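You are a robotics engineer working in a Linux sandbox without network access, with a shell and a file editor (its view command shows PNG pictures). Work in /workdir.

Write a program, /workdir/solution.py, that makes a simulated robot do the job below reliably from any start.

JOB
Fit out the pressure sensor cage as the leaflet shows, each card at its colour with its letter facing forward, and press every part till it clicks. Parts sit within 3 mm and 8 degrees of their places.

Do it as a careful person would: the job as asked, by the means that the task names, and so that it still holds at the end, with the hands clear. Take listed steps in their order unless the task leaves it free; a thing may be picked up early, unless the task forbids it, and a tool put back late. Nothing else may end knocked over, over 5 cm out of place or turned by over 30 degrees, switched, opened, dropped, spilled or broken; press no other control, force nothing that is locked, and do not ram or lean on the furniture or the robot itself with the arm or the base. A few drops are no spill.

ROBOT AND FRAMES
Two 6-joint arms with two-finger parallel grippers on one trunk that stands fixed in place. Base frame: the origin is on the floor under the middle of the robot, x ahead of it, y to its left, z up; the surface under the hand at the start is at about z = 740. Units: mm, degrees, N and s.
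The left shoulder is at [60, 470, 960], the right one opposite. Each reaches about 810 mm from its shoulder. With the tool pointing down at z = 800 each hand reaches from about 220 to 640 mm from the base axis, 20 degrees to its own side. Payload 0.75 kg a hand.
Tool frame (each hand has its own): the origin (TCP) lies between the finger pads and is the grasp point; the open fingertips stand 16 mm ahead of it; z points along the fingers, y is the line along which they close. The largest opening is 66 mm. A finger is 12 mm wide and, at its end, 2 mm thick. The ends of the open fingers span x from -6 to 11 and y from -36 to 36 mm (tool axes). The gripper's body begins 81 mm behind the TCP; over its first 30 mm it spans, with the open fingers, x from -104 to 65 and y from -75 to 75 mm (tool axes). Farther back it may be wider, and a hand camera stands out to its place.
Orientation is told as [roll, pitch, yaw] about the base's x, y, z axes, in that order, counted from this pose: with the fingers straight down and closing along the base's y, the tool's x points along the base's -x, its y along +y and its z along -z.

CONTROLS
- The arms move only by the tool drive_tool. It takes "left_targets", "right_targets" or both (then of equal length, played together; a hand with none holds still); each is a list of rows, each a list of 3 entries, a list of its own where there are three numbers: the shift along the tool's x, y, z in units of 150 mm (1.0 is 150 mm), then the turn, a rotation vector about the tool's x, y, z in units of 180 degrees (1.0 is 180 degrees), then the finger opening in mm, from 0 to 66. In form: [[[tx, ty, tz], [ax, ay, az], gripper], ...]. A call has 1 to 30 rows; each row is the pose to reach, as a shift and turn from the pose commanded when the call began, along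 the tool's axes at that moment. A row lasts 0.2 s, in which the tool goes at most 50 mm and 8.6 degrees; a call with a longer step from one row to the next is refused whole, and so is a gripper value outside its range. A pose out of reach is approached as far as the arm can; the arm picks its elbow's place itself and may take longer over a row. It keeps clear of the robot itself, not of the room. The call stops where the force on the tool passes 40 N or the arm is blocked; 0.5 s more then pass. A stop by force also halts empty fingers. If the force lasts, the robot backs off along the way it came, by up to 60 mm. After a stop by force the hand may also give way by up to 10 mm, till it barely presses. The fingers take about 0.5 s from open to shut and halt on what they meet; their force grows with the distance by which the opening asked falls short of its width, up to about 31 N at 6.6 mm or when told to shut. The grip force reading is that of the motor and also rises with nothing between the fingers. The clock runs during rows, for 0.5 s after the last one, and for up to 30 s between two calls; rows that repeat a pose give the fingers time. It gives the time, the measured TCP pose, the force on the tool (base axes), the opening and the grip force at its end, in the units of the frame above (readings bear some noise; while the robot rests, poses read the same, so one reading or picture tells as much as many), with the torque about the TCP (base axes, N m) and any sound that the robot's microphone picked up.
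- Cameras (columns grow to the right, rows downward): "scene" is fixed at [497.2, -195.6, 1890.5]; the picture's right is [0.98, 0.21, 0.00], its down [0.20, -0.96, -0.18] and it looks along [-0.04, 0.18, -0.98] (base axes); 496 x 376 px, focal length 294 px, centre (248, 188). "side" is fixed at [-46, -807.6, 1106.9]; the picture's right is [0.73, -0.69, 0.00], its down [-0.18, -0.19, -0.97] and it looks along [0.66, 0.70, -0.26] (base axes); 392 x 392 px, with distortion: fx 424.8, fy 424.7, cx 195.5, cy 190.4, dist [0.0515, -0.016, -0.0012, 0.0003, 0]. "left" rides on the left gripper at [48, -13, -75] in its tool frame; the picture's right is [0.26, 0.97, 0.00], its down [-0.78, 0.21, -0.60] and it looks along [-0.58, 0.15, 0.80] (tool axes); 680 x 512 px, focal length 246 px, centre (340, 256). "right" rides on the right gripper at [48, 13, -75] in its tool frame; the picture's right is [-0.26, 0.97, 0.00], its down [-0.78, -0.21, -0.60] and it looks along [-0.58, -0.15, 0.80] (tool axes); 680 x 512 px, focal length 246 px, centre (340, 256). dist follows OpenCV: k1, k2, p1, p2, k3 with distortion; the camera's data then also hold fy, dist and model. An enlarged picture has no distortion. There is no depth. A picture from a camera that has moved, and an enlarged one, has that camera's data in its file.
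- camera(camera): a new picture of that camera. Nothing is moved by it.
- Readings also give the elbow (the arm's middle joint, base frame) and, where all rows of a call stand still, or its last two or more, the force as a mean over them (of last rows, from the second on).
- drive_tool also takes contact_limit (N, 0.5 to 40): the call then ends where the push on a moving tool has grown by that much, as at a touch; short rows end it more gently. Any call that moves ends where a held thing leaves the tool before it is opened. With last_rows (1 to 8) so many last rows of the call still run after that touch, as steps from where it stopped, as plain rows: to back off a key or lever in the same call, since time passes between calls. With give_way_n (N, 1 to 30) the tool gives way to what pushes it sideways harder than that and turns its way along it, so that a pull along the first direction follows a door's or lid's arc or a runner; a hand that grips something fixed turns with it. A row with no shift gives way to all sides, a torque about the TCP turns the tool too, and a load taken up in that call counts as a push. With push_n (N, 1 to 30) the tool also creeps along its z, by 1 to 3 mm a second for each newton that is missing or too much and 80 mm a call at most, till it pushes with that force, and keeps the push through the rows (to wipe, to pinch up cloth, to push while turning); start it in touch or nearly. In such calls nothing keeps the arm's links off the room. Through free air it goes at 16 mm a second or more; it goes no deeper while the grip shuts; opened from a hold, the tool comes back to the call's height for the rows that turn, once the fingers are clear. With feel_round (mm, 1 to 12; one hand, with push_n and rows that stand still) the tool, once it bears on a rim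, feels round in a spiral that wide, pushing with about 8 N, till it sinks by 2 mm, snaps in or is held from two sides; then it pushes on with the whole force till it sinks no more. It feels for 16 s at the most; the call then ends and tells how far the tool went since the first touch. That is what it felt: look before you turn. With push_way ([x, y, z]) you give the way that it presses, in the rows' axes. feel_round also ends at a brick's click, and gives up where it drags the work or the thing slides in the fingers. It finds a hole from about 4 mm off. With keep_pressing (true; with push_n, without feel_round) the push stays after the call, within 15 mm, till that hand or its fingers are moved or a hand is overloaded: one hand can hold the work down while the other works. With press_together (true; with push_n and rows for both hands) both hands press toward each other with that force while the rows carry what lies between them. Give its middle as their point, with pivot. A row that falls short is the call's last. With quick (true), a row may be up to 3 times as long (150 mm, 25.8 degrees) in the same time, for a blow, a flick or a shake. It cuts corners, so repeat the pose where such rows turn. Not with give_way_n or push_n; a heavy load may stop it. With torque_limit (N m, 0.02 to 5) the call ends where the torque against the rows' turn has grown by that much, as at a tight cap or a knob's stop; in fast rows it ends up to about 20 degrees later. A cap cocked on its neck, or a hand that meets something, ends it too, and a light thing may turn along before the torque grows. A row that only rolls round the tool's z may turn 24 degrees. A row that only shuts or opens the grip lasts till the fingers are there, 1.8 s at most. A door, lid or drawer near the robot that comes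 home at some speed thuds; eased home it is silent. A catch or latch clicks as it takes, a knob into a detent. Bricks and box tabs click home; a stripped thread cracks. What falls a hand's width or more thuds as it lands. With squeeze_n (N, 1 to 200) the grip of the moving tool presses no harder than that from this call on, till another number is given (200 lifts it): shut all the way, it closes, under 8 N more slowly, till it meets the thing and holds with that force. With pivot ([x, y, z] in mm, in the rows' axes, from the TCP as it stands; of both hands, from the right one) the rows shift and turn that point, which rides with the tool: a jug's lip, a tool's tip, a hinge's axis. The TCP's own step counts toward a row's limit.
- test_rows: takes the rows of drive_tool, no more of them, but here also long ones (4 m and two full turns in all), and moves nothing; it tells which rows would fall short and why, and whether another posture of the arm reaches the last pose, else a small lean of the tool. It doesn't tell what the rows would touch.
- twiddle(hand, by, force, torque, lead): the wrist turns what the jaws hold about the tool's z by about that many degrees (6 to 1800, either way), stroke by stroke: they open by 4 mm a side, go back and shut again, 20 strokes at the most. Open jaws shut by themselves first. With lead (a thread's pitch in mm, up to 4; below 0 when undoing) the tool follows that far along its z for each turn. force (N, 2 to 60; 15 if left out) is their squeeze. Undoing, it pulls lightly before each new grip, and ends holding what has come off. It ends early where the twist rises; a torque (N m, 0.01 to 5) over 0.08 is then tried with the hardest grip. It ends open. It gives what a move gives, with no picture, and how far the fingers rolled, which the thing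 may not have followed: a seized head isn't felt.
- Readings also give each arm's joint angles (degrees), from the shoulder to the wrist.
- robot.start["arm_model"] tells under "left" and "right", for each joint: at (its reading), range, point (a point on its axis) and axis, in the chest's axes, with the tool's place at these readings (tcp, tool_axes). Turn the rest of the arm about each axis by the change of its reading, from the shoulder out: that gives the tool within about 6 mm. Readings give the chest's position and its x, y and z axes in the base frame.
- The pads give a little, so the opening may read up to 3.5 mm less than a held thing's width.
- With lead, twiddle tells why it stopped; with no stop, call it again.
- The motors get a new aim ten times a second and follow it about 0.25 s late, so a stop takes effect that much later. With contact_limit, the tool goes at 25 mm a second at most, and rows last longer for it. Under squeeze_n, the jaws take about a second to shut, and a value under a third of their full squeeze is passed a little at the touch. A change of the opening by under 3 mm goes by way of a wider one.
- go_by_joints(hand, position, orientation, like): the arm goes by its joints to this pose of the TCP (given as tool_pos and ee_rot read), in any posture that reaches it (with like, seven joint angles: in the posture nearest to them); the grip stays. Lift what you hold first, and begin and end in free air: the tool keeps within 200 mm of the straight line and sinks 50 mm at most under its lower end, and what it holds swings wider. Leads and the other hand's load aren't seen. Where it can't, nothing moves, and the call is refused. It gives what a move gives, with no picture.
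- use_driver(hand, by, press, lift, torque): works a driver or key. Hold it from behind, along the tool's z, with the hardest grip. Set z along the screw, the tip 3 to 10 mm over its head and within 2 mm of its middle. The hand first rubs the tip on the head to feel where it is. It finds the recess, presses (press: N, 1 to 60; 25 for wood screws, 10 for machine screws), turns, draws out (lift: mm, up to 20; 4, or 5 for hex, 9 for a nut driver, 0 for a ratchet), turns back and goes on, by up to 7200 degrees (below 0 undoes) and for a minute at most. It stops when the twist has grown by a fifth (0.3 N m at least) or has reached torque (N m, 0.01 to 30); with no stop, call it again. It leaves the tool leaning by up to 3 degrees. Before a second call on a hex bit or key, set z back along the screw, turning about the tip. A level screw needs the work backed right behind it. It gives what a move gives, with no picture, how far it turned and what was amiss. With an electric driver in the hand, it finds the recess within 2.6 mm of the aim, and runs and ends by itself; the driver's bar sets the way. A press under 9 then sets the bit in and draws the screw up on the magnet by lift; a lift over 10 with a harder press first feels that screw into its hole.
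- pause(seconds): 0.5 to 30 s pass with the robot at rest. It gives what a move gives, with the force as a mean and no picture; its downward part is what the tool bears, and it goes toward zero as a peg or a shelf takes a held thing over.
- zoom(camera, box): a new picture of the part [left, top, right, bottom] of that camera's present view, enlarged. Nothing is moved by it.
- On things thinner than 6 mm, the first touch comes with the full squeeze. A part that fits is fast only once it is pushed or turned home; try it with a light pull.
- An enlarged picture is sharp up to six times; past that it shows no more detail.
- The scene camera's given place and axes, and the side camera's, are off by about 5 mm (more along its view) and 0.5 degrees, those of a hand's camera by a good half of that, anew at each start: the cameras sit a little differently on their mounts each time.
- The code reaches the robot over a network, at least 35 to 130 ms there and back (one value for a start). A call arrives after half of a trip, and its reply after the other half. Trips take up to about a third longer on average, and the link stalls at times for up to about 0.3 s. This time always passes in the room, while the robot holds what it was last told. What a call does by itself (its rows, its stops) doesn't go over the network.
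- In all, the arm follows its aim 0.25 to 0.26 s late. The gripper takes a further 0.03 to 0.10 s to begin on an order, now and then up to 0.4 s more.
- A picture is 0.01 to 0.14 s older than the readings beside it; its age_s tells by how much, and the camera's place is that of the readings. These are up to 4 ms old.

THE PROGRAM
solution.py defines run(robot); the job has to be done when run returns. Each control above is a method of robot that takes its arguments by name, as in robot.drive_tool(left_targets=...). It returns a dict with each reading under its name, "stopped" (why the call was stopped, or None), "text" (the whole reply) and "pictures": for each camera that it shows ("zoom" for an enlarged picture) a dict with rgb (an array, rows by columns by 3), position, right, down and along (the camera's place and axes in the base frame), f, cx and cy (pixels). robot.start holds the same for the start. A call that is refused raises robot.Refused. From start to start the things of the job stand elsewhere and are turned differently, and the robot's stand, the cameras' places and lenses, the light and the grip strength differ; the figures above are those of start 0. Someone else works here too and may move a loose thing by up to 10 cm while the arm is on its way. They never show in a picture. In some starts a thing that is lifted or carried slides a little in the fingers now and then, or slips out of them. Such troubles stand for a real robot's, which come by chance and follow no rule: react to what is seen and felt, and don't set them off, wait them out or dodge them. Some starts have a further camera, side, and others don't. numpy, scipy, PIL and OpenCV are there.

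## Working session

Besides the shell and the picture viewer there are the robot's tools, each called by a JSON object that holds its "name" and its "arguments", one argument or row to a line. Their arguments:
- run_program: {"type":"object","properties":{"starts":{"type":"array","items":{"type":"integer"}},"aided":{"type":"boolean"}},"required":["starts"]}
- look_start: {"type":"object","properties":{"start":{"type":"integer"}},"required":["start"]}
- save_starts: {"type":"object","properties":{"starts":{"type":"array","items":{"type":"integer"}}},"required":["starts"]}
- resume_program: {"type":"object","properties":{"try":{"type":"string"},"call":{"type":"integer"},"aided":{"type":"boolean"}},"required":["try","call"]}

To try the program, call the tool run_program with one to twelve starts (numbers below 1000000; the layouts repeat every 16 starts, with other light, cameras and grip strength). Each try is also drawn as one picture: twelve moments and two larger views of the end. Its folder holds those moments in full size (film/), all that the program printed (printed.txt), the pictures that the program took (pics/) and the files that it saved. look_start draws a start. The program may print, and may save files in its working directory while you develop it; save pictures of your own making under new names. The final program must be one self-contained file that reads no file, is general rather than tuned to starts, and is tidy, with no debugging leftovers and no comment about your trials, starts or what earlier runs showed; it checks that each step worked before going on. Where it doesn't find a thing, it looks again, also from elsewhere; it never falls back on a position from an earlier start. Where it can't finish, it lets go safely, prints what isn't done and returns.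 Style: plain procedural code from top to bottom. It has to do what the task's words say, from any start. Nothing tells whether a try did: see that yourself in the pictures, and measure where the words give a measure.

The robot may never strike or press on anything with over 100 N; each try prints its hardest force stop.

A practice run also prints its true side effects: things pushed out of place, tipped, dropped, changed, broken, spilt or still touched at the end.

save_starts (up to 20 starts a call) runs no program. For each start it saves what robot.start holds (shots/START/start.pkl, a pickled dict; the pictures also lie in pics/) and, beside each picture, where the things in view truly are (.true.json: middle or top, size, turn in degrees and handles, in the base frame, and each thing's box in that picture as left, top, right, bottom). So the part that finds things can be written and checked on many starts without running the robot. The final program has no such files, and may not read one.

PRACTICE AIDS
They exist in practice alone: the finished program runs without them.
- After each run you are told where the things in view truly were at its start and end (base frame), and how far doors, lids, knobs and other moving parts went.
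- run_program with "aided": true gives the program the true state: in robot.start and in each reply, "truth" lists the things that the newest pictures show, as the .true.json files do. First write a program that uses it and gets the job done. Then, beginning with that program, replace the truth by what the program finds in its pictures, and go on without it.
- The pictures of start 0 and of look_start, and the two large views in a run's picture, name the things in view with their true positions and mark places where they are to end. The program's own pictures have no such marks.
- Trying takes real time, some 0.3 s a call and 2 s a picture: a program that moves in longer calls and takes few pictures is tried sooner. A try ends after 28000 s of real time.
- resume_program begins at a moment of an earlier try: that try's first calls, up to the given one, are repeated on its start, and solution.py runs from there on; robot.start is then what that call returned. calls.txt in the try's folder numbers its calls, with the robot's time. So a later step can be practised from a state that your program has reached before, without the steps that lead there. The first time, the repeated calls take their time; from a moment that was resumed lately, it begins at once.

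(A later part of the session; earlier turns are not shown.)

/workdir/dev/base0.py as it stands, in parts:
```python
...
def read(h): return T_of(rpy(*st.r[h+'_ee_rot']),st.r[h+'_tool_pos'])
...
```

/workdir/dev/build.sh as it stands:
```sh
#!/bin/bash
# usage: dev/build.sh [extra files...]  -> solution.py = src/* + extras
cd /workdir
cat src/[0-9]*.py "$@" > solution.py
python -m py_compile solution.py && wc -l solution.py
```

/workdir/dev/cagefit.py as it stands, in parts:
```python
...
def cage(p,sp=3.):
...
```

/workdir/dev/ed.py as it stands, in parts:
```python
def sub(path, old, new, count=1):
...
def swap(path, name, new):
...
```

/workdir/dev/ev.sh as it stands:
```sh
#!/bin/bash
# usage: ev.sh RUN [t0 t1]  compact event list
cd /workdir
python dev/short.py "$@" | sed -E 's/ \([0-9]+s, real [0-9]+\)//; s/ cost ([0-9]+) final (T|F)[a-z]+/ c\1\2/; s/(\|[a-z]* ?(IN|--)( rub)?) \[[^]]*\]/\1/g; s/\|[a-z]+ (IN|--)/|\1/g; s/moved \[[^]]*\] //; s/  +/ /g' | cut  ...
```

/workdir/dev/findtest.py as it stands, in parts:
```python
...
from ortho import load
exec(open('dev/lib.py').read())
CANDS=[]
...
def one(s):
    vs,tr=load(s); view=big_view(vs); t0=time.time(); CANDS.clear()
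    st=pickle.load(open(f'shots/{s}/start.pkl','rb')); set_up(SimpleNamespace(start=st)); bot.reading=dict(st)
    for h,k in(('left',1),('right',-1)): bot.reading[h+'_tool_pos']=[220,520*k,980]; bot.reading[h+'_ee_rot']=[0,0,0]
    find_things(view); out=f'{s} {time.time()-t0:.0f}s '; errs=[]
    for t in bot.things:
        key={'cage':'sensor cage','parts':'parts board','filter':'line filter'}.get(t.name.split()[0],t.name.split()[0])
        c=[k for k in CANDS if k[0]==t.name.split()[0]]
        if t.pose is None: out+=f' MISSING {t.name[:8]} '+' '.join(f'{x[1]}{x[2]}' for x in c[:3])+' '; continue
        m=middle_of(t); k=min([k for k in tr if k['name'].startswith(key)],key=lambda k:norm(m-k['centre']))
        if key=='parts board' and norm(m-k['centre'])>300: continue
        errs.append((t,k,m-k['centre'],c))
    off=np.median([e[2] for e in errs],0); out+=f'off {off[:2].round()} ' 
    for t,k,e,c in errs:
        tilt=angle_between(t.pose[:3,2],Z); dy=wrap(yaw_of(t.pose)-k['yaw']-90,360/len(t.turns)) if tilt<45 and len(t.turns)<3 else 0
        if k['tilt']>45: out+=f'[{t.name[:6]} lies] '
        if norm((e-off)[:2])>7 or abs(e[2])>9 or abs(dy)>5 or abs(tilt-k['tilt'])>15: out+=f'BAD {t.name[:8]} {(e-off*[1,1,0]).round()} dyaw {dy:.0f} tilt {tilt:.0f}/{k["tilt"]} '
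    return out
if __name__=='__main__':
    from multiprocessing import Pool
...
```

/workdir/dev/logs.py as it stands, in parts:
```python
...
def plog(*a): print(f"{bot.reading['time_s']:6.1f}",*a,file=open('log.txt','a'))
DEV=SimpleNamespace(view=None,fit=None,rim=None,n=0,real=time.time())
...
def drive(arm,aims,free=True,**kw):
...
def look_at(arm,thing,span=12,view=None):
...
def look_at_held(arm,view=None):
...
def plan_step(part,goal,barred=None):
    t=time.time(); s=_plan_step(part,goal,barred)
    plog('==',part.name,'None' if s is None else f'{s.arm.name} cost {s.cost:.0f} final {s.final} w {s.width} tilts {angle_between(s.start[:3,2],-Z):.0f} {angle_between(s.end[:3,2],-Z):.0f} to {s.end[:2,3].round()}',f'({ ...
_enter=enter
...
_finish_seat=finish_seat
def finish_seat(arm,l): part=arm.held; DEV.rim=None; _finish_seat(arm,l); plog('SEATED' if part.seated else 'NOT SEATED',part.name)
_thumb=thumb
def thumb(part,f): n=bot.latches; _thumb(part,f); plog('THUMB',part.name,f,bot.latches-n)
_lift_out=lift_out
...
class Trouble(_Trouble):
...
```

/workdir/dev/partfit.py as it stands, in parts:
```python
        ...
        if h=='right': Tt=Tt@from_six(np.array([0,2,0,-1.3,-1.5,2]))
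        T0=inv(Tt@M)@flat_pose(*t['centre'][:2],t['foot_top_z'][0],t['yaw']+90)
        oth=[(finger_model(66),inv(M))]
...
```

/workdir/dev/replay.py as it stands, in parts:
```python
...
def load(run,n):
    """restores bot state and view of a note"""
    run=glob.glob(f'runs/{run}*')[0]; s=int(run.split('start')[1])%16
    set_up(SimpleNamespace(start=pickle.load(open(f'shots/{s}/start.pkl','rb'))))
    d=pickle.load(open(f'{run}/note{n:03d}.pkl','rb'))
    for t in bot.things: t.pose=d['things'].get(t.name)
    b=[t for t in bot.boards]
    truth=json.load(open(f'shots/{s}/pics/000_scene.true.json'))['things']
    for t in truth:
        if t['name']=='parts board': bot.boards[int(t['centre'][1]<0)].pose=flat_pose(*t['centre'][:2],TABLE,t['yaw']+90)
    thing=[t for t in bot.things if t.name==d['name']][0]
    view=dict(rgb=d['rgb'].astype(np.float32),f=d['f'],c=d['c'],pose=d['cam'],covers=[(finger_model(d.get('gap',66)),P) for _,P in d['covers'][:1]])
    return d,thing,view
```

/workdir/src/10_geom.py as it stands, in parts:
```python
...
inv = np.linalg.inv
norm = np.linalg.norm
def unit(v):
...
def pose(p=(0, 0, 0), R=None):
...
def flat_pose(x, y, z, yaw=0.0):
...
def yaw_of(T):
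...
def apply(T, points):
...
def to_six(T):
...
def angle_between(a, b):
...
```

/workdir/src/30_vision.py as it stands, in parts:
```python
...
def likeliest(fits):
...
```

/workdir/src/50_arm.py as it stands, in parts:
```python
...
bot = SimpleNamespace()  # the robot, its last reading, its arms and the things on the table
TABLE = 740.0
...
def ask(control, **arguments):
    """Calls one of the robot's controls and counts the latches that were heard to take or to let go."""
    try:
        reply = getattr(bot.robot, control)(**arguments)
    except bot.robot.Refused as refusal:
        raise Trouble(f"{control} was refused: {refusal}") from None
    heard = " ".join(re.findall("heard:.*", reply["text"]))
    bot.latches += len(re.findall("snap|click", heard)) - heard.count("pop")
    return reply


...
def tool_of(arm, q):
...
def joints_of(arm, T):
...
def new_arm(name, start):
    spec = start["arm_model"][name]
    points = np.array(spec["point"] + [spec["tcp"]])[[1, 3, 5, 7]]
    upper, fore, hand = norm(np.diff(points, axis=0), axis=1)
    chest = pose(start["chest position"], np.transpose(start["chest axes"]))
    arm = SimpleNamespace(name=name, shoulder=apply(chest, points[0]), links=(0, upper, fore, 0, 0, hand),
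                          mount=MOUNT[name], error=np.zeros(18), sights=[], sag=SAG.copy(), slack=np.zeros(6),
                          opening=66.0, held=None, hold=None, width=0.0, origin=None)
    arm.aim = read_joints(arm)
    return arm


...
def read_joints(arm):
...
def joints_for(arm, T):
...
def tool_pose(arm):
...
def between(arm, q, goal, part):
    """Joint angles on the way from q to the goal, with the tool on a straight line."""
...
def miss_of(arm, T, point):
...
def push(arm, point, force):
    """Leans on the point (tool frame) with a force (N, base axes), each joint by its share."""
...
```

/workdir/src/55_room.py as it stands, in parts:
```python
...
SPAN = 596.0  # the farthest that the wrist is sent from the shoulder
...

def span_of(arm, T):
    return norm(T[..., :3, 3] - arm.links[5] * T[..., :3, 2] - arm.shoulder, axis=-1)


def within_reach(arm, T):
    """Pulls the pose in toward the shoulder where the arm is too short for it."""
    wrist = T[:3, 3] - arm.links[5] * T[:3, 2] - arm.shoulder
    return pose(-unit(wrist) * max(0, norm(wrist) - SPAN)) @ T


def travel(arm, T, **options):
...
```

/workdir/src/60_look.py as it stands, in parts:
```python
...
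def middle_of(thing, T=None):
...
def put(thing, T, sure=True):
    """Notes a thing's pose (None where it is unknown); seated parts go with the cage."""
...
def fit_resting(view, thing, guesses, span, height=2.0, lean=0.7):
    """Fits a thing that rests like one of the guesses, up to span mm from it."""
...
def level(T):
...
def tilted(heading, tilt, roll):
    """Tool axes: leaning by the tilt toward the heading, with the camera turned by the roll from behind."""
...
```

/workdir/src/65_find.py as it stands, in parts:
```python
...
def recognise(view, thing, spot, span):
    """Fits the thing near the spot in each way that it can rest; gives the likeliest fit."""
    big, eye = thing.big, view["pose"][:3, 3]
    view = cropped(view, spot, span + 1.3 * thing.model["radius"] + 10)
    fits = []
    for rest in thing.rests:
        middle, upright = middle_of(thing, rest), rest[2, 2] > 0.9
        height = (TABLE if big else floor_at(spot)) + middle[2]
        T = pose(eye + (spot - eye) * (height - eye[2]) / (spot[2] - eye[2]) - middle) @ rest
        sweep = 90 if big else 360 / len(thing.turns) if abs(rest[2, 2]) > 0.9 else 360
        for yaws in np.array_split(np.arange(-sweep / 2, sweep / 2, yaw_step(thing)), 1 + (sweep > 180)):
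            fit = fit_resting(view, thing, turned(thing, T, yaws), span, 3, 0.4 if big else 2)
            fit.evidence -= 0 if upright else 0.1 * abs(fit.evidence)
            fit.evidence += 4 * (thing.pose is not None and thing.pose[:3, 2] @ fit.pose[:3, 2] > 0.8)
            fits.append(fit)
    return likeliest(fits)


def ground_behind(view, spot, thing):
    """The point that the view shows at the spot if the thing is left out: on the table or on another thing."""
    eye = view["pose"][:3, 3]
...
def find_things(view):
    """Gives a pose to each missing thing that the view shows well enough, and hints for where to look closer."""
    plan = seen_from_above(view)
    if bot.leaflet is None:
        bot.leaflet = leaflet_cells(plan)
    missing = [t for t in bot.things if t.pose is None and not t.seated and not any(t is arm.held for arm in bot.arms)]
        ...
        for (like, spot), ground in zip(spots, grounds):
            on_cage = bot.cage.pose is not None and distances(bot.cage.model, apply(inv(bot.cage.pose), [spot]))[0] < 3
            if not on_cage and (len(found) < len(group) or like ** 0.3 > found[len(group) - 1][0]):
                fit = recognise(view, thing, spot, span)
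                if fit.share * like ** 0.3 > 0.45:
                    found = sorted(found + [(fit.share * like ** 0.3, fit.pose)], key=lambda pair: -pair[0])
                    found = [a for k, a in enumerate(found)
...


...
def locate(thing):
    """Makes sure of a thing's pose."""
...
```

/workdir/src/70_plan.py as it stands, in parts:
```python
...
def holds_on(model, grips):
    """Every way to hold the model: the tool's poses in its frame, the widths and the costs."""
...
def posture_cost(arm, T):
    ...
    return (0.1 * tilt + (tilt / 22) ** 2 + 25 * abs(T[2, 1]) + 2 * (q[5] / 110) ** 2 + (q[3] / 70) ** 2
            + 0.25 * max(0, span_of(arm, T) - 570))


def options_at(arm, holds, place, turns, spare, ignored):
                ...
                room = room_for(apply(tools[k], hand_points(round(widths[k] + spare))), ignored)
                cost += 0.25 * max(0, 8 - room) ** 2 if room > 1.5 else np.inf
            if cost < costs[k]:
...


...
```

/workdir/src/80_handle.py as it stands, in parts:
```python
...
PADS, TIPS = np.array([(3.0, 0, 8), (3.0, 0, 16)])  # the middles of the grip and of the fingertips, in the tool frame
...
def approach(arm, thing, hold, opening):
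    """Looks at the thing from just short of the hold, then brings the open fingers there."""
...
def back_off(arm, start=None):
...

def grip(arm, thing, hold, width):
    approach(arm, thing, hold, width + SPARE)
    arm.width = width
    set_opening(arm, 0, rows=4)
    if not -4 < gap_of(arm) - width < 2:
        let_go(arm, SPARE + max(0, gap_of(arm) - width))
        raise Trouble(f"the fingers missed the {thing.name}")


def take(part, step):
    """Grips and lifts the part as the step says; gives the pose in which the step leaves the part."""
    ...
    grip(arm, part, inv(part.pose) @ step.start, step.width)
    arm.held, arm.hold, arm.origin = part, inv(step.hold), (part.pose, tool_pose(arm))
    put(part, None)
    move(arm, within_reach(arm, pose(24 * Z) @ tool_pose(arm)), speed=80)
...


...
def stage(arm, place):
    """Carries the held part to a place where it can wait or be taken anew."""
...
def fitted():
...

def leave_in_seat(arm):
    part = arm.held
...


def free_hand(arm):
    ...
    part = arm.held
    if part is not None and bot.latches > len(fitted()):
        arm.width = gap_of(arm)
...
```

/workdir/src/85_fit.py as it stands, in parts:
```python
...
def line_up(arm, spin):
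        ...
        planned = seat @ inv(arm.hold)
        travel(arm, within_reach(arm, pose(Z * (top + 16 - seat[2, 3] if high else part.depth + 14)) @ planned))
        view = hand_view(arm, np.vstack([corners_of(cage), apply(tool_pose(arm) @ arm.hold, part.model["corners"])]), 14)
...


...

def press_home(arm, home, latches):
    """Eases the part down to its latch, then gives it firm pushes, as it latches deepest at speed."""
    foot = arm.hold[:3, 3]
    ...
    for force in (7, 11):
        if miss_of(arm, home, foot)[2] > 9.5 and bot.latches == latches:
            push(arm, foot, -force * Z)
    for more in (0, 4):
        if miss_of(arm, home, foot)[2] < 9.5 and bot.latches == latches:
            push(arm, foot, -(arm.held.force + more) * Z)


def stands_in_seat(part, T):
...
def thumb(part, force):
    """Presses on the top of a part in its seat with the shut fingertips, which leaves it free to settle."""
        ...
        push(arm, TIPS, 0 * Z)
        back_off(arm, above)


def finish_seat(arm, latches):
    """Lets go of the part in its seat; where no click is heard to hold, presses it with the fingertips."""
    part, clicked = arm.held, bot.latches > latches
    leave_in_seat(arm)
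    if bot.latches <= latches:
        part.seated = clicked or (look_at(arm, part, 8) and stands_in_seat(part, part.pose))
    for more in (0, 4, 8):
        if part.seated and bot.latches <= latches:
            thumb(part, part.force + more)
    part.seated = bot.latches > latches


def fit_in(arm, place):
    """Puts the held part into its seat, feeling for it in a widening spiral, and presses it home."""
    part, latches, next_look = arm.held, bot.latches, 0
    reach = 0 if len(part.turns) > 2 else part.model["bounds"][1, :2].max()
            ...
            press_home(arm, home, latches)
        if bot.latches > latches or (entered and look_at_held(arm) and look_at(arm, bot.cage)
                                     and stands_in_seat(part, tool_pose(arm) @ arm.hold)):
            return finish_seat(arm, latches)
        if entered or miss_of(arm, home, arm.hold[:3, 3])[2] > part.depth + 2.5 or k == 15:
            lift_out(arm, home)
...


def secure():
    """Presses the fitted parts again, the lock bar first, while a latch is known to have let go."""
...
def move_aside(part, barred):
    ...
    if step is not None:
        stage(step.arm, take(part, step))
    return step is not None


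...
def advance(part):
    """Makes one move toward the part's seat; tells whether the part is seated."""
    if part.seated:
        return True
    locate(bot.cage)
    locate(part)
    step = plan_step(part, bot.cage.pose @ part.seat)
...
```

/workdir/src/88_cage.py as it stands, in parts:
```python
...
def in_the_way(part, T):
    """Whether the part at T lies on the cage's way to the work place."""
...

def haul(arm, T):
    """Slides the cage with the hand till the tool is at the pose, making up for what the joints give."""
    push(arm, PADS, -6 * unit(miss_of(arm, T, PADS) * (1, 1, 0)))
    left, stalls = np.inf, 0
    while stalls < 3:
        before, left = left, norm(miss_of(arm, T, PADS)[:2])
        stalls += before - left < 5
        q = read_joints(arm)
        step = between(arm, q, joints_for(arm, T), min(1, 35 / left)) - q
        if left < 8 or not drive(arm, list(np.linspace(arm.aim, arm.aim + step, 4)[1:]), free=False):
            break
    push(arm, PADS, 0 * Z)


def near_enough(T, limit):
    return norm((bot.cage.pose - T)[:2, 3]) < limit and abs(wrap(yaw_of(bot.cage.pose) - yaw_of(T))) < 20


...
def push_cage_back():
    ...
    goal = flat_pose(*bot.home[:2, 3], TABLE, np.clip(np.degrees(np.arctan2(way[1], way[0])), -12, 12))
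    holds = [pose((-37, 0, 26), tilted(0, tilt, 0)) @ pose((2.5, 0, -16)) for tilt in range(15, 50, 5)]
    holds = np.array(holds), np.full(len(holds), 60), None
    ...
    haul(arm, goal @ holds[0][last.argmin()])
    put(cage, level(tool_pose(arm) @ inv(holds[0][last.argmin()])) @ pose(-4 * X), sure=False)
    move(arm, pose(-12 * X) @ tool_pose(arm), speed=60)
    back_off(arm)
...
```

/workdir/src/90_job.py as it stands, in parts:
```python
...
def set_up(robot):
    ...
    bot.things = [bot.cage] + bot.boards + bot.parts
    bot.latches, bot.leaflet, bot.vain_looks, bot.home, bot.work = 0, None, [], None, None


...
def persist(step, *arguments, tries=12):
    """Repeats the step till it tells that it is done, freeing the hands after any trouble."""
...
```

```bash
cd /workdir && python - <<'E'
exec(open('dev/ed.py').read())
# shoulder stop
sub('50_','''    chest = pose(start["chest position"], np.transpose(start["chest axes"]))
''','''    stop = spec["range"][1][1] - spec["at"][1] - np.degrees(np.arcsin((points[1] - points[0])[2] / upper))
    chest = pose(start["chest position"], np.transpose(start["chest axes"]))
''')
sub('50_','''links=(0, upper, fore, 0, 0, hand),
''','''links=(0, upper, fore, 0, 0, hand), stop=stop,
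''')
swap('55_','span_of','''
def span_of(arm, T):
    """How far the pose puts the wrist from the shoulder; low down it counts for more, as the shoulder meets its stop."""
    wrist = T[..., :3, 3] - arm.links[5] * T[..., :3, 2] - arm.shoulder
    span = norm(wrist, axis=-1)
    bend = np.radians(0.8 - arm.stop - arm.error[1]) - np.arcsin(wrist[..., 2] / span)
    return span + np.maximum(SPAN - sum(arm.links[1:3]) * np.cos(np.maximum(bend, 0)), 0)
''')
swap('55_','within_reach','''
def within_reach(arm, T):
    """Pulls the pose in toward the shoulder where the arm is too short for it."""
    wrist = T[:3, 3] - arm.links[5] * T[:3, 2] - arm.shoulder
    return pose(-unit(wrist) * max(0, span_of(arm, T) - SPAN)) @ T
''')
# failure memory, room cost
sub('70_','''            + 0.25 * max(0, span_of(arm, T) - 570))
''','''            + 0.25 * max(0, span_of(arm, T) - 570)
            + 15 * sum(norm(to_six(inv(failed) @ T)) < 14 for failed in bot.failed_grips))
''')
sub('70_','0.25 * max(0, 8 - room) ** 2','0.6 * max(0, 7.5 - room) ** 2')
sub('80_','''def grip(arm, thing, hold, width):
    approach(''','''def grip(arm, thing, hold, width):
    """Shuts the fingers on the thing; a hold that fails is remembered, so that another one is tried next."""
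    bot.failed_grips.append(thing.pose @ hold)
    approach(''')
sub('80_','''        raise Trouble(f"the fingers missed the {thing.name}")
''','''        raise Trouble(f"the fingers missed the {thing.name}")
    bot.failed_grips.pop()
''')
sub('90_','''    bot.latches, bot.leaflet, bot.vain_looks, bot.home, bot.work = 0, None, [], None, None
''','''    bot.latches, bot.vain_looks, bot.failed_grips = 0, [], []
    bot.leaflet = bot.home = bot.work = None
''')
# pops
swap('85_','finish_seat','''
def finish_seat(arm, latches):
    """Lets go of the part in its seat; where it has not clicked, presses it with the fingertips."""
    part, clicked = arm.held, bot.latches > latches
    leave_in_seat(arm)
    if not clicked:
        part.seated = look_at(arm, part, 8) and stands_in_seat(part, part.pose)
        for more in (0, 4, 8):
            if part.seated and bot.latches <= latches:
                thumb(part, part.force + more)
        part.seated = bot.latches > latches
''')
sub('85_','''    if part.seated:
        return True
    locate(bot.cage)
''','''    if part.seated:
        return secure()
    locate(bot.cage)
''')
sub('85_','''        stage(step.arm, take(part, step))
    return part.seated
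''','''        stage(step.arm, take(part, step))
    return part.seated and secure()
''')
swap('88_','haul','''
def haul(arm, T):
    """Slides the cage with the hand till the tool is at the pose, making up for what the joints give."""
    way, latches, left, stalls = -unit(miss_of(arm, T, TIPS) * (1, 1, 0)), bot.latches, np.inf, 0
    push(arm, TIPS, 8 * way)
    for stride in [12, 12] + [30] * 20:
        q, miss = read_joints(arm), miss_of(arm, T, TIPS)
        before, left = left, -miss @ way
        stalls += before - left < 3
        if left < 8 or stalls > 3 or bot.latches < latches:
            break
        ahead = tool_of(arm, between(arm, q, joints_for(arm, T), min(1, stride / left)))
        step = joints_of(arm, pose(Z * (np.clip(miss[2], -3, 3) - miss[2])) @ ahead) - q
        if not drive(arm, list(np.linspace(arm.aim, arm.aim + step, 4)[1:]), free=False):
            break
    push(arm, TIPS, 0 * Z)
''')
sub('88_','''    cage = bot.cage
    locate(cage)
    if near_enough(bot.home, 35):
''','''    cage = bot.cage
    secure()
    locate(cage)
    if near_enough(bot.home, 35):
''')
sub('88_','''pose((-37, 0, 26), tilted(0, tilt, 0)) @ pose((2.5, 0, -16)) for tilt in range(15, 50, 5)]''','''pose((-42, 0, 21), tilted(0, tilt, 0)) @ pose(-TIPS) for tilt in range(20, 55, 5)]''')
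sub('88_','''    put(cage, level(tool_pose(arm) @ inv(holds[0][last.argmin()])) @ pose(-4 * X), sure=False)
''','''    put(cage, flat_pose(*apply(tool_pose(arm), TIPS)[:2], TABLE, yaw_of(goal)) @ pose(38 * X), sure=False)
''')
# the present pose is a candidate of its own
sub('65_','''            fit.evidence += 4 * (thing.pose is not None and thing.pose[:3, 2] @ fit.pose[:3, 2] > 0.8)
            fits.append(fit)
    return likeliest(fits)
''','''            fits.append(fit)
    if thing.pose is not None:
        fits.append(fit_resting(view, thing, [thing.pose], span, 3, 0.4 if big else 2))
        fits[-1].evidence += 4
    return likeliest(fits)
''')
E
grep -n "def secure" -A8 src/85_fit.py; grep -n "def run" -A20 src/90_job.py
```

```text
140:def secure():
141-    """Presses the fitted parts again, the lock bar first, while a latch is known to have let go."""
142-    for part in sorted(fitted()[::-1], key=lambda part: part.name != "lock bar"):
143-        for more in (0, 4) if part.name == "lock bar" else (0,):
144-            if bot.latches < len(fitted()):
145-                thumb(part, part.force + more)
146-    return True
147-
148-
59:def run(robot):
60-    set_up(robot)
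61-    ready = (all(persist(learn_arm, arm, board, tries=4) for arm, board in zip(bot.arms, bot.boards))
62-             and persist(choose_work_place, tries=3) and persist(draw_cage_near, tries=20))
63-    for part in bot.parts:
64-        ready = ready and persist(advance, part)
65-    persist(secure, tries=2)
66-    back = bot.home is None or persist(push_cage_back, tries=4)
67-    persist(secure, tries=2)
68-    persist(free_hands, tries=3)
69-    undone = [f"the {part.name} is not fitted" for part in bot.parts if not part.seated]
70-    if bot.latches < len(fitted()):
71-        undone.append("a fitted part was heard to come loose")
72-    if not back:
73-        undone.append("the cage is not back where it stood")
74-    print("Not done: " + "; ".join(undone) + "." if undone else "All parts are fitted and have clicked.")
```

```bash
cd /workdir && python - <<'E'
exec(open('dev/ed.py').read())
sub('50_','''    bot.latches += len(re.findall("snap|click", heard)) - heard.count("pop")
''','''    bot.clicks += len(re.findall("snap|click", heard))
    bot.pops += heard.count("pop")
''')
sub('50_','width=0.0, origin=None)','width=0.0, origin=None, clicks=0)')
sub('80_','''    arm.held, arm.hold, arm.origin = part, inv(step.hold), (part.pose, tool_pose(arm))
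''','''    arm.held, arm.hold, arm.origin, arm.clicks = part, inv(step.hold), (part.pose, tool_pose(arm)), bot.clicks
''')
sub('80_','''def leave_in_seat(arm):''','''def clicked(arm):
    """Whether a click was heard since the hand took its part."""
    return bot.clicks > arm.clicks


def loose():
    """Whether a latch of the fitted parts was heard to let go and not to take again."""
    return bot.clicks - bot.pops < len(fitted())


def leave_in_seat(arm):''')
sub('80_','if part is not None and bot.latches > len(fitted()):','if part is not None and clicked(arm):')
sub('85_','def press_home(arm, home, latches):','def press_home(arm, home):')
sub('85_','> 9.5 and bot.latches == latches:','> 9.5 and not clicked(arm):')
sub('85_','< 9.5 and bot.latches == latches:','< 9.5 and not clicked(arm):')
swap('85_','finish_seat','''
def finish_seat(arm):
    """Lets go of the part in its seat; where it has not clicked, presses it with the fingertips."""
    part = arm.held
    leave_in_seat(arm)
    part.seated = clicked(arm) or (look_at(arm, part, 8) and stands_in_seat(part, part.pose))
    for more in (0, 4, 8):
        if part.seated and not clicked(arm):
            persist(thumb, part, part.force + more, tries=1)
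    part.seated = clicked(arm)
''')
sub('85_','part, latches, next_look = arm.held, bot.latches, 0','part, next_look = arm.held, 0')
sub('85_','press_home(arm, home, latches)\n','press_home(arm, home)\n')
sub('85_','''        if bot.latches > latches or (entered and look_at_held(arm) and look_at(arm, bot.cage)
                                     and stands_in_seat(part, tool_pose(arm) @ arm.hold)):
            return finish_seat(arm, latches)
''','''        if clicked(arm) or (entered and look_at_held(arm) and look_at(arm, bot.cage)
                            and stands_in_seat(part, tool_pose(arm) @ arm.hold)):
            return finish_seat(arm)
''')
swap('85_','secure','''
def secure():
    """Presses the fitted parts again, the lock bar first, while a latch is known to have let go."""
    for part in sorted(fitted()[::-1], key=lambda part: part.name != "lock bar"):
        for more in (0, 4) if part.name == "lock bar" else (0,):
            if loose():
                persist(thumb, part, part.force + more, tries=2)
    bot.doubt, bot.pops = bot.doubt or loose(), bot.clicks - len(fitted())
''')
sub('85_','''        back_off(arm, above)
''','''        back_off(arm, above)
    return True
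''')
sub('85_','''        return secure()
''','''        return True
''')
sub('85_','return part.seated and secure()','return part.seated')
sub('88_','way, latches, left, stalls = -unit(miss_of(arm, T, TIPS) * (1, 1, 0)), bot.latches, np.inf, 0','way, left, stalls = -unit(miss_of(arm, T, TIPS) * (1, 1, 0)), np.inf, 0')
sub('88_','or bot.latches < latches:','or loose():')
sub('90_','''    bot.latches, bot.vain_looks, bot.failed_grips = 0, [], []
''','''    bot.clicks, bot.pops, bot.doubt, bot.vain_looks, bot.failed_grips = 0, 0, False, [], []
''')
sub('90_','''        ready = ready and persist(advance, part)
    persist(secure, tries=2)
    back = bot.home is None or persist(push_cage_back, tries=4)
    persist(secure, tries=2)
''','''        ready = ready and persist(advance, part)
        secure()
    back = bot.home is None or persist(push_cage_back, tries=5)
    secure()
''')
sub('90_','    if bot.latches < len(fitted()):\n','    if bot.doubt:\n')
sub('dev/logs.py','def finish_seat(arm,l): part=arm.held; DEV.rim=None; _finish_seat(arm,l);','def finish_seat(arm): part=arm.held; DEV.rim=None; _finish_seat(arm);')
sub('dev/logs.py',"def thumb(part,f): n=bot.latches; _thumb(part,f); plog('THUMB',part.name,f,bot.latches-n)","def thumb(part,f): n=bot.clicks; _thumb(part,f); plog('THUMB',part.name,f,bot.clicks-n); return True")
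E
grep -n "latches" src/*.py dev/logs.py
cat > dev/plantest.py <<'E'
exec(open('dev/lib.py').read())
def setup(s):
    st=pickle.load(open(f'shots/{s}/start.pkl','rb')); set_up(SimpleNamespace(start=st))
    tr=json.load(open(f'shots/{s}/pics/000_scene.true.json'))['things']
    def P(t): return flat_pose(*t['centre'][:2],t['foot_top_z'][0],t['yaw']+90)
    for a in bot.arms: a.error[1]=.5
    for t in tr:
        if t['name']=='parts board': bot.boards[int(t['centre'][1]<0)].pose=P(t)
        elif t['name']=='sensor cage': bot.work=flat_pose(335,np.clip(.7*t['centre'][1],-45,45),740); bot.cage.pose=bot.work
        else:
            key=t['name'].split()[0].replace('line','filter'); p=[p for p in bot.parts if p.name.startswith(key) and p.pose is None][0]; p.pose=P(t)
            if t['tilt']>45: p.pose=flat_pose(*t['centre'][:2],t['foot_top_z'][0],t['yaw'])@p.rests[1]; p.pose[:2,3]+=(np.array(t['centre'])-middle_of(p))[:2]
def one(s):
    setup(s); out=f'L{s}:'
    for p in bot.parts:
        if p.pose is not None and in_the_way(p,p.pose): out+=f' (aside {p.name[:3]})'; st=plan_step(p,bot.work@p.seat,in_the_way); p.pose=p.pose if st is None else st.end@inv(st.hold); out+=' NONE'*(st is None)
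    for p in bot.parts:
        if p.pose is None: continue
        out+=f' {p.name[:3]}'
        for k in range(4):
            t=time.time(); st=plan_step(p,bot.cage.pose@p.seat)
            if st is None: out+=f' NONE{p.pose[:3,3].round()}'; break
            if st.cost>15: out+=f"[{st.arm.name[0]}{st.cost:.0f} t{angle_between(st.start[:3,2],-Z):.0f}/{angle_between(st.end[:3,2],-Z):.0f}"+(f' {time.time()-t:.0f}s'*(time.time()-t>8))+']'
            p.pose=st.end@inv(st.hold)
            if st.final: break
        p.pose=bot.cage.pose@p.seat; p.seated=True
    return out
if __name__=='__main__':
    from multiprocessing import Pool
    setup(0); print([a.stop for a in bot.arms])
    print('\n'.join(Pool(2).map(one,[int(a) for a in sys.argv[1:]] or range(16))))
E
OMP_NUM_THREADS=1 timeout 570 python dev/plantest.py
```

```text
src/50_arm.py:18:    """Calls one of the robot's controls and counts the latches that were heard to take or to let go."""
src/85_fit.py:62:    """Eases the part down to its latch, then gives it firm pushes, as it latches deepest at speed."""
[np.float64(-8.76975701384444), np.float64(-8.774760733554047)]
```

```bash
cd /workdir && pgrep -af plantest; sed -i "s/    print('\\\\n'.join(Pool(2).map(one,\(.*\))))/    [print(x,flush=True) for x in Pool(2).imap(one,\1)]/" dev/plantest.py && tail -3 dev/plantest.py && cat > /tmp/prof.py <<'E'
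__name__='x'
exec(open('/workdir/dev/plantest.py').read())
import cProfile,pstats
setup(3)
p=bot.parts[9]
for p in (bot.parts[0],bot.parts[9],bot.parts[10]):
    t=time.time(); p.holds=holds_on(p.model,p.grips); t1=time.time()-t
    t=time.time(); st=plan_step(p,bot.cage.pose@p.seat); print(p.name,len(p.holds[0]),round(t1,1),round(time.time()-t,1),st and st.cost,flush=True)
E
OMP_NUM_THREADS=1 timeout 200 python /tmp/prof.py
```

```text
    from multiprocessing import Pool
    setup(0); print([a.stop for a in bot.arms])
    [print(x,flush=True) for x in Pool(2).imap(one,[int(a) for a in sys.argv[1:]] or range(16))]
red card 1612 0.6 0.8 0.4365204303047684
filter of the blue card 432 0.2 4.8 58.53150797600581
terminal block 864 0.1 6.1 43.478565038100704
```

```bash
cd /workdir && (OMP_NUM_THREADS=1 timeout 560 python dev/plantest.py 3 2 6 9 13 0 5 7 > /tmp/plan.txt 2>&1; cat /tmp/plan.txt)
```

```text
[np.float64(-8.76975701384444), np.float64(-8.774760733554047)]
L3: red yel gre blu bla loc fil fil fil[r79 t0/0 33s][r34 t30/60] fil[r59 t45/45] ter[r51 t15/15] fus[r16 t20/20]
L2: (aside fil) (aside ter) NONE red yel[l18 t10/10] gre blu[l17 t15/15] bla[l42 t40/40 11s] loc[r50 t35/35 9s] fil fil fil fil[r79 t10/10 33s][r33 t25/65] ter NONE[396.  -1. 740.] fus[r52 t35/55 42s]
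L6: red yel[l18 t5/5] gre blu[l17 t15/15] bla[l21 t25/25] loc fil fil fil[r21 t40/40] fil ter[r124 t25/65 15s][r31 t10/10] fus[r92 t0/0 39s][r42 t35/55]
L9: red yel gre blu bla[l67 t15/15 11s][l19 t10/10] loc fil fil fil fil ter[r138 t30/60 16s][r50 t15/15] fus
L13: red yel[l18 t5/5] gre blu[l17 t15/15] bla[l50 t35/35 14s] loc[r46 t35/35 8s] fil fil fil fil ter[r31 t10/10] fus[r41 t38/55]
L0: (aside fil) (aside fus) red yel gre blu bla[l16 t5/5] loc fil fil fil fil ter[r49 t15/15 9s] fus
L5: red yel[l18 t5/5] gre[l15 t5/5] blu[l17 t15/15] bla[l52 t40/40 14s] loc[r58 t25/25 11s] fil fil fil fil ter[r30 t10/10] fus
L7: red yel[l15 t5/5] gre blu[l16 t10/10] bla[l58 t25/25 12s][l20 t20/20] loc fil fil fil fil ter[r107 t45/45 8s][r50 t10/10 8s] fus
```

```bash
cd /workdir
dev/build.sh dev/logs.py && python -c "import solution" && python -m pyflakes solution.py 2>&1 | grep -v redefinition | head -5
```

```text
1999 solution.py
python3.13: No module named pyflakes
```

{"name": "run_program", "arguments": {
  "starts": [67,70,53,55,49,52]
}}

```text
start 67: the program ran to its end; ended at 697 s after 479 calls; force stops 0; side effects: none; picture: runs/027_start67/film.png
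truly, at the start (base frame, mm): sensor cage middle [580.0, 55.0, 766.0], turned -86.0 degrees; red sensor card middle [579.0, 427.0, 785.0], turned -88.0 degrees; yellow sensor card middle [584.0, 327.0, 785.0], turned -88.0 degrees; green sensor card middle [577.0, 477.0, 785.0], turned -88.0 degrees; blue sensor card middle [581.0, 377.0, 785.0], turned -88.0 degrees; black controller card middle [586.0, 275.0, 781.0], turned -88.0 degrees; lock bar middle [548.0, -246.0, 765.0], turned -92.0 degrees; line filter middle [462.0, -194.0, 765.0], turned -9.0 degrees; line filter middle [480.0, -245.0, 765.0], turned -76.0 degrees; line filter middle [518.0, -412.0, 750.0], turned -169.0 degrees; line filter middle [733.0, -199.0, 757.0], turned 143.0 degrees; terminal block middle [469.0, -366.0, 766.0], turned 103.0 degrees; fuse carrier middle [696.0, -352.0, 765.0], turned 31.0 degrees; parts board middle [578.0, -250.0, 753.0], turned -90.0 degrees
truly, at the end (base frame, mm): sensor cage middle [573.0, 52.0, 766.0], turned -88.0 degrees; red sensor card middle [576.0, 122.0, 791.0], turned -88.0 degrees; yellow sensor card middle [577.0, 89.0, 791.0], turned -88.0 degrees; green sensor card middle [579.0, 55.0, 791.0], turned -88.0 degrees; blue sensor card middle [580.0, 22.0, 791.0], turned -87.0 degrees; black controller card middle [581.0, -14.0, 787.0], turned -87.0 degrees; lock bar middle [555.0, 51.0, 798.0], turned 92.0 degrees; line filter middle [592.0, 22.0, 837.0], turned 29.0 degrees; line filter middle [588.0, 122.0, 837.0], turned 134.0 degrees; line filter middle [590.0, 55.0, 837.0], turned 3.0 degrees; line filter middle [589.0, 90.0, 837.0], turned -132.0 degrees; terminal block middle [574.0, 172.0, 772.0], turned 92.0 degrees; fuse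 carrier middle [583.0, -68.0, 774.0], turned 103.0 degrees; parts board middle [571.0, 376.0, 750.0], turned -88.0 degrees
All parts are fitted and have clicked.

start 70: the program ran to its end; ended at 844 s after 557 calls; force stops 0; side effects: none; picture: runs/027_start70/film.png
truly, at the start (base frame, mm): sensor cage middle [580.0, -49.0, 766.0], turned -92.0 degrees; red sensor card middle [588.0, 320.0, 785.0], turned -90.0 degrees; yellow sensor card middle [588.0, 220.0, 785.0], turned -90.0 degrees; green sensor card middle [588.0, 370.0, 785.0], turned -90.0 degrees; blue sensor card middle [588.0, 270.0, 785.0], turned -90.0 degrees; black controller card middle [576.0, 168.0, 781.0], turned -90.0 degrees; lock bar middle [565.0, -351.0, 765.0], turned 173.0 degrees; line filter middle [520.0, -241.0, 765.0], turned 35.0 degrees; line filter middle [514.0, -547.0, 757.0], turned -45.0 degrees; line filter middle [743.0, -331.0, 757.0], turned 141.0 degrees; line filter middle [346.0, -281.0, 757.0], turned 177.0 degrees; terminal block middle [466.0, -194.0, 748.0], turned 139.0 degrees; fuse carrier middle [385.0, -289.0, 749.0], turned -87.0 degrees; parts board middle [578.0, 270.0, 750.0], turned -90.0 degrees; parts board middle [578.0, -350.0, 753.0], turned -90.0 degrees
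truly, at the end (base frame, mm): sensor cage middle [578.0, -47.0, 766.0], turned -92.0 degrees; red sensor card middle [586.0, 23.0, 791.0], turned -92.0 degrees; yellow sensor card middle [585.0, -10.0, 791.0], turned -92.0 degrees; green sensor card middle [584.0, -43.0, 791.0], turned -91.0 degrees; blue sensor card middle [583.0, -76.0, 791.0], turned -92.0 degrees; black controller card middle [582.0, -112.0, 787.0], turned -92.0 degrees; lock bar middle [560.0, -46.0, 798.0], turned -92.0 degrees; line filter middle [598.0, 23.0, 837.0], turned 73.0 degrees; line filter middle [595.0, -77.0, 837.0], turned 8.0 degrees; line filter middle [596.0, -44.0, 837.0], turned -126.0 degrees; line filter middle [597.0, -11.0, 837.0], turned -151.0 degrees; terminal block middle [588.0, 73.0, 772.0], turned -91.0 degrees; fuse carrier middle [580.0, -167.0, 773.0], turned -17.0 degrees
Trouble: the green card slipped.
Trouble: the green card slipped.
Trouble: the black card slipped.
Trouble: the black card slipped.
All parts are fitted and have clicked.

start 53: the program ran to its end; ended at 829 s after 636 calls; force stops 0; side effects: none; picture: runs/027_start53/film.png
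truly, at the start (base frame, mm): sensor cage middle [585.0, -53.0, 766.0], turned -89.0 degrees; red sensor card middle [588.0, 320.0, 785.0], turned -90.0 degrees; yellow sensor card middle [588.0, 220.0, 785.0], turned -90.0 degrees; green sensor card middle [588.0, 370.0, 785.0], turned -90.0 degrees; blue sensor card middle [588.0, 270.0, 785.0], turned -90.0 degrees; black controller card middle [611.0, 168.0, 781.0], turned -93.0 degrees; lock bar middle [715.0, -411.0, 764.0], turned -26.0 degrees; line filter middle [428.0, -264.0, 757.0], turned -179.0 degrees; line filter middle [482.0, -241.0, 765.0], turned -149.0 degrees; line filter middle [489.0, -339.0, 765.0], turned 143.0 degrees; line filter middle [599.0, -532.0, 757.0], turned -175.0 degrees; terminal block middle [581.0, -360.0, 766.0], turned 169.0 degrees; fuse carrier middle [549.0, -465.0, 765.0], turned 141.0 degrees; parts board middle [585.0, -348.0, 753.0], turned -90.0 degrees
truly, at the end (base frame, mm): sensor cage middle [578.0, -46.0, 766.0], turned -92.0 degrees; red sensor card middle [586.0, 24.0, 791.0], turned -92.0 degrees; yellow sensor card middle [585.0, -9.0, 791.0], turned -92.0 degrees; green sensor card middle [584.0, -42.0, 791.0], turned -92.0 degrees; blue sensor card middle [583.0, -75.0, 791.0], turned -92.0 degrees; black controller card middle [581.0, -112.0, 787.0], turned -92.0 degrees; lock bar middle [565.0, -47.0, 803.0], turned -94.0 degrees; line filter middle [596.0, -43.0, 837.0], turned -130.0 degrees; line filter middle [598.0, 24.0, 837.0], turned -110.0 degrees; line filter middle [597.0, -10.0, 837.0], turned -160.0 degrees; line filter middle [595.0, -76.0, 837.0], turned -118.0 degrees; terminal block middle [587.0, 74.0, 772.0], turned 88.0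 degrees; fuse carrier middle [579.0, -166.0, 773.0], turned -98.0 degrees
Not done: a fitted part was heard to come loose.

start 55: the program ran to its end; ended at 745 s after 573 calls; force stops 0; side effects: none; picture: runs/027_start55/film.png
truly, at the start (base frame, mm): sensor cage middle [581.0, -33.0, 766.0], turned -83.0 degrees; red sensor card middle [583.0, 330.0, 785.0], turned -91.0 degrees; yellow sensor card middle [581.0, 230.0, 785.0], turned -91.0 degrees; green sensor card middle [583.0, 380.0, 785.0], turned -91.0 degrees; blue sensor card middle [582.0, 280.0, 785.0], turned -91.0 degrees; black controller card middle [652.0, 191.0, 781.0], turned 88.0 degrees; lock bar middle [500.0, -341.0, 765.0], turned 178.0 degrees; line filter middle [599.0, -295.0, 765.0], turned 25.0 degrees; line filter middle [408.0, -386.0, 757.0], turned -137.0 degrees; line filter middle [603.0, -493.0, 757.0], turned -74.0 degrees; line filter middle [697.0, -502.0, 757.0], turned -59.0 degrees; terminal block middle [766.0, -337.0, 758.0], turned -60.0 degrees; fuse carrier middle [575.0, -245.0, 765.0], turned 159.0 degrees; parts board middle [578.0, -350.0, 753.0], turned -90.0 degrees
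truly, at the end (base frame, mm): sensor cage middle [584.0, -27.0, 766.0], turned -92.0 degrees; red sensor card middle [592.0, 43.0, 791.0], turned -93.0 degrees; yellow sensor card middle [591.0, 9.0, 791.0], turned -92.0 degrees; green sensor card middle [590.0, -23.0, 791.0], turned -92.0 degrees; blue sensor card middle [589.0, -57.0, 791.0], turned -92.0 degrees; black controller card middle [587.0, -93.0, 787.0], turned -93.0 degrees; lock bar middle [566.0, -26.0, 798.0], turned -92.0 degrees; line filter middle [604.0, 42.0, 837.0], turned 85.0 degrees; line filter middle [603.0, 8.0, 837.0], turned -95.0 degrees; line filter middle [600.0, -58.0, 837.0], turned 74.0 degrees; line filter middle [602.0, -24.0, 837.0], turned 34.0 degrees; terminal block middle [594.0, 93.0, 772.0], turned -92.0 degrees; fuse carrier middle [585.0, -147.0, 773.0], turned -114.0 degrees
All parts are fitted and have clicked.

start 49: the program ran to its end; ended at 635 s after 464 calls; force stops 0; side effects: none; picture: runs/027_start49/film.png
truly, at the start (base frame, mm): sensor cage middle [585.0, -42.0, 766.0], turned -92.0 degrees; red sensor card middle [590.0, 317.0, 785.0], turned -89.0 degrees; yellow sensor card middle [592.0, 217.0, 785.0], turned -89.0 degrees; green sensor card middle [589.0, 367.0, 785.0], turned -89.0 degrees; blue sensor card middle [591.0, 267.0, 785.0], turned -89.0 degrees; black controller card middle [593.0, 165.0, 781.0], turned -89.0 degrees; lock bar middle [694.0, -410.0, 765.0], turned 105.0 degrees; line filter middle [482.0, -151.0, 757.0], turned -51.0 degrees; line filter middle [432.0, -296.0, 757.0], turned 179.0 degrees; line filter middle [355.0, -236.0, 757.0], turned -174.0 degrees; line filter middle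 [516.0, -528.0, 757.0], turned -25.0 degrees; terminal block middle [486.0, -330.0, 766.0], turned 169.0 degrees; fuse carrier middle [616.0, -297.0, 765.0], turned -31.0 degrees; parts board middle [578.0, -350.0, 753.0], turned -90.0 degrees
truly, at the end (base frame, mm): sensor cage middle [584.0, -41.0, 766.0], turned -92.0 degrees; red sensor card middle [592.0, 28.0, 791.0], turned -93.0 degrees; yellow sensor card middle [591.0, -5.0, 791.0], turned -92.0 degrees; green sensor card middle [589.0, -38.0, 791.0], turned -92.0 degrees; blue sensor card middle [588.0, -71.0, 791.0], turned -92.0 degrees; black controller card middle [587.0, -107.0, 787.0], turned -92.0 degrees; lock bar middle [565.0, -41.0, 798.0], turned 88.0 degrees; line filter middle [603.0, -5.0, 837.0], turned -8.0 degrees; line filter middle [600.0, -71.0, 837.0], turned -140.0 degrees; line filter middle [604.0, 27.0, 837.0], turned -146.0 degrees; line filter middle [601.0, -38.0, 837.0], turned 54.0 degrees; terminal block middle [594.0, 78.0, 772.0], turned 88.0 degrees; fuse carrier middle [584.0, -162.0, 773.0], turned 53.0 degrees
All parts are fitted and have clicked.

start 52: the program ran to its end; ended at 604 s after 452 calls; force stops 0; side effects: none; picture: runs/027_start52/film.png
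truly, at the start (base frame, mm): sensor cage middle [583.0, 49.0, 766.0], turned -99.0 degrees; red sensor card middle [588.0, 420.0, 785.0], turned -90.0 degrees; yellow sensor card middle [588.0, 320.0, 785.0], turned -90.0 degrees; green sensor card middle [588.0, 470.0, 785.0], turned -90.0 degrees; blue sensor card middle [588.0, 370.0, 785.0], turned -90.0 degrees; black controller card middle [588.0, 268.0, 781.0], turned -90.0 degrees; lock bar middle [465.0, -332.0, 765.0], turned 167.0 degrees; line filter middle [531.0, -236.0, 765.0], turned -127.0 degrees; line filter middle [454.0, -48.0, 757.0], turned -118.0 degrees; line filter middle [621.0, -166.0, 765.0], turned -165.0 degrees; line filter middle [615.0, -367.0, 765.0], turned -72.0 degrees; terminal block middle [616.0, -215.0, 766.0], turned 28.0 degrees; fuse carrier middle [460.0, -387.0, 757.0], turned 123.0 degrees; parts board middle [573.0, -251.0, 753.0], turned -90.0 degrees
truly, at the end (base frame, mm): sensor cage middle [585.0, 41.0, 766.0], turned -86.0 degrees; red sensor card middle [586.0, 111.0, 791.0], turned -86.0 degrees; yellow sensor card middle [588.0, 78.0, 791.0], turned -86.0 degrees; green sensor card middle [590.0, 45.0, 791.0], turned -86.0 degrees; blue sensor card middle [592.0, 12.0, 791.0], turned -86.0 degrees; black controller card middle [594.0, -25.0, 787.0], turned -86.0 degrees; lock bar middle [566.0, 40.0, 798.0], turned -86.0 degrees; line filter middle [600.0, 79.0, 837.0], turned -84.0 degrees; line filter middle [598.0, 112.0, 837.0], turned 167.0 degrees; line filter middle [602.0, 45.0, 837.0], turned -152.0 degrees; line filter middle [604.0, 12.0, 837.0], turned -3.0 degrees; terminal block middle [583.0, 161.0, 772.0], turned 94.0 degrees;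 fuse carrier middle [598.0, -79.0, 773.0], turned -166.0 degrees
All parts are fitted and have clicked.
```

```bash
cd /workdir; grep -n "pop" runs/027*/log.txt | cut -c1-120; dev/ev.sh 027_start53 250 | cut -c1-150 | head -70
```

```text
runs/027_start53/log.txt:578: 638.6   ! drive_tool heard: pop
----- runs/027_start53
4.1 #0 FIND scene cage:[587 -59 766] parts :[578 266 750] parts :[589 -353 753] red ca:[586 315 785] yellow:[587 216 785] green :[586 365 784] blue c:
47.2 calib left True 6 1.1 [-0.6 0.43 -0.01 2.77 -0.88 0.01]
72.1 calib right True 6 0.6 [-0.62 -0.08 -0.29 2.6 -1.07 -3.61]
75.6 #13 FIND scene
118.5 INSPECTED red (array([588., 316., 786.]), array([0.01, -0.01, 1.]))
118.5 == red left c1T w 18 tilts 1 0 to [359. 24.] |IN SEATED 149
151.3 INSPECTED yellow (array([589., 217., 786.]), array([0.01, -0. , 1.]))
151.3 == yellow left c18T w 18 tilts 10 10 to [355. -9.] |IN rub SEATED 188
190.9 INSPECTED green (array([588., 366., 785.]), array([0. , -0.01, 1.]))
190.9 == green left c16T w 44 tilts 10 10 to [359. -44.] |IN SEATED 224
227.1 INSPECTED blue (array([589., 266., 785.]), array([0., -0., 1.]))
227.1 == blue left c20T w 44 tilts 20 20 to [359. -75.] |IN rub SEATED 263
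265.5 INSPECTED black (array([613., 165., 782.]), array([0. , 0.01, 1.]))
265.5 == black left c56F w 26 tilts 25 25 to [474. -6.]
298.8 INSPECTED black (array([470., 1., 774.]), array([-0. , -0.01, 1.]))
298.8 == black right c18T w 44 tilts 15 15 to [359. -111.] |IN SEATED 336
339.9 INSPECTED lock bar (array([722., -415., 759.]), array([-0.04, 0.05, 1.]))
339.9 == lock bar right c60F w 11.6 tilts 27 30 to [326. -303.]
379.4 INSPECTED lock bar (array([316., -301., 757.]), array([-0. , -0.01, 1.]))
379.4 == lock bar right c6T w 25.4 tilts 10 10 to [319. -46.] |IN rub SEATED 416
424.3 INSPECTED filter red (array([485., -244., 766.]), array([0.02, -0. , 1.]))
424.3 == filter red right c2T w 21 tilts 6 5 to [361. 27.] |-- rub |IN SEATED 453
455.9 INSPECTED filter yellow (array([492., -343., 766.]), array([0.01, 0. , 1.]))
455.9 == filter yellow right c1T w 21 tilts 1 2 to [359. -7.] |-- rub |-- rub |-- rub |-- rub |IN rub SEATED 530
532.7 INSPECTED filter green (array([433., -268., 757.]), array([0.01, 0. , 1.]))
532.7 == filter green right c1T w 21 tilts 1 3 to [358. -41.]
549.3 #76 held(0.80) filter green share 0.80 at [357.9 -45.6 866.1] up 1.0 |IN rub SEATED 568
572.1 INSPECTED filter blue (array([602., -535., 757.]), array([0.01, 0. , 1.]))
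572.1 == filter blue right c1T w 21 tilts 1 1 to [360. -73.]
590.8 #82 held(0.80) filter blue share 0.81 at [365.5 -76.5 876.9] up 1.0 |IN SEATED 606
608.4 INSPECTED terminal block (array([585., -364., 766.]), array([-0., 0., 1.]))
608.4 == terminal block right c23T w 32 tilts 5 6 to [347. 70.]
628.9 ! drive_tool right hand out of reach, approached as far as the arm can: row 3 (row 3: joint 2 at its end (1 is at the shoul |IN
638.6 ! drive_tool heard: pop SEATED 640
656.2 THUMB lock bar 22 0
664.6 THUMB lock bar 26 0
679.7 THUMB terminal block 17 0
693.7 THUMB filter blue 13 0
702.4 THUMB filter green 13 0
713.2 THUMB filter yellow 13 0
726.4 THUMB filter red 13 0
741.4 THUMB black 24 0
741.4 THUMB blue 24 0
741.4 THUMB green 24 0
741.4 THUMB yellow 24 0
741.4 THUMB red 24 0
745.0 INSPECTED fuse carrier (array([553., -469., 763.]), array([0.01, -0.01, 1.]))
745.0 == fuse carrier right c6T w 19 tilts 1 1 to [348. -163.]
765.7 #103 held(0.66) fuse carrier share 0.69 at [351.6 -167.4 871.6] up 1.0
768.4 #105 held(0.79) fuse carrier share 0.82 at [352.9 -164.3 787.5] up 1.0 |-- rub |-- rub |IN SEATED 797
```

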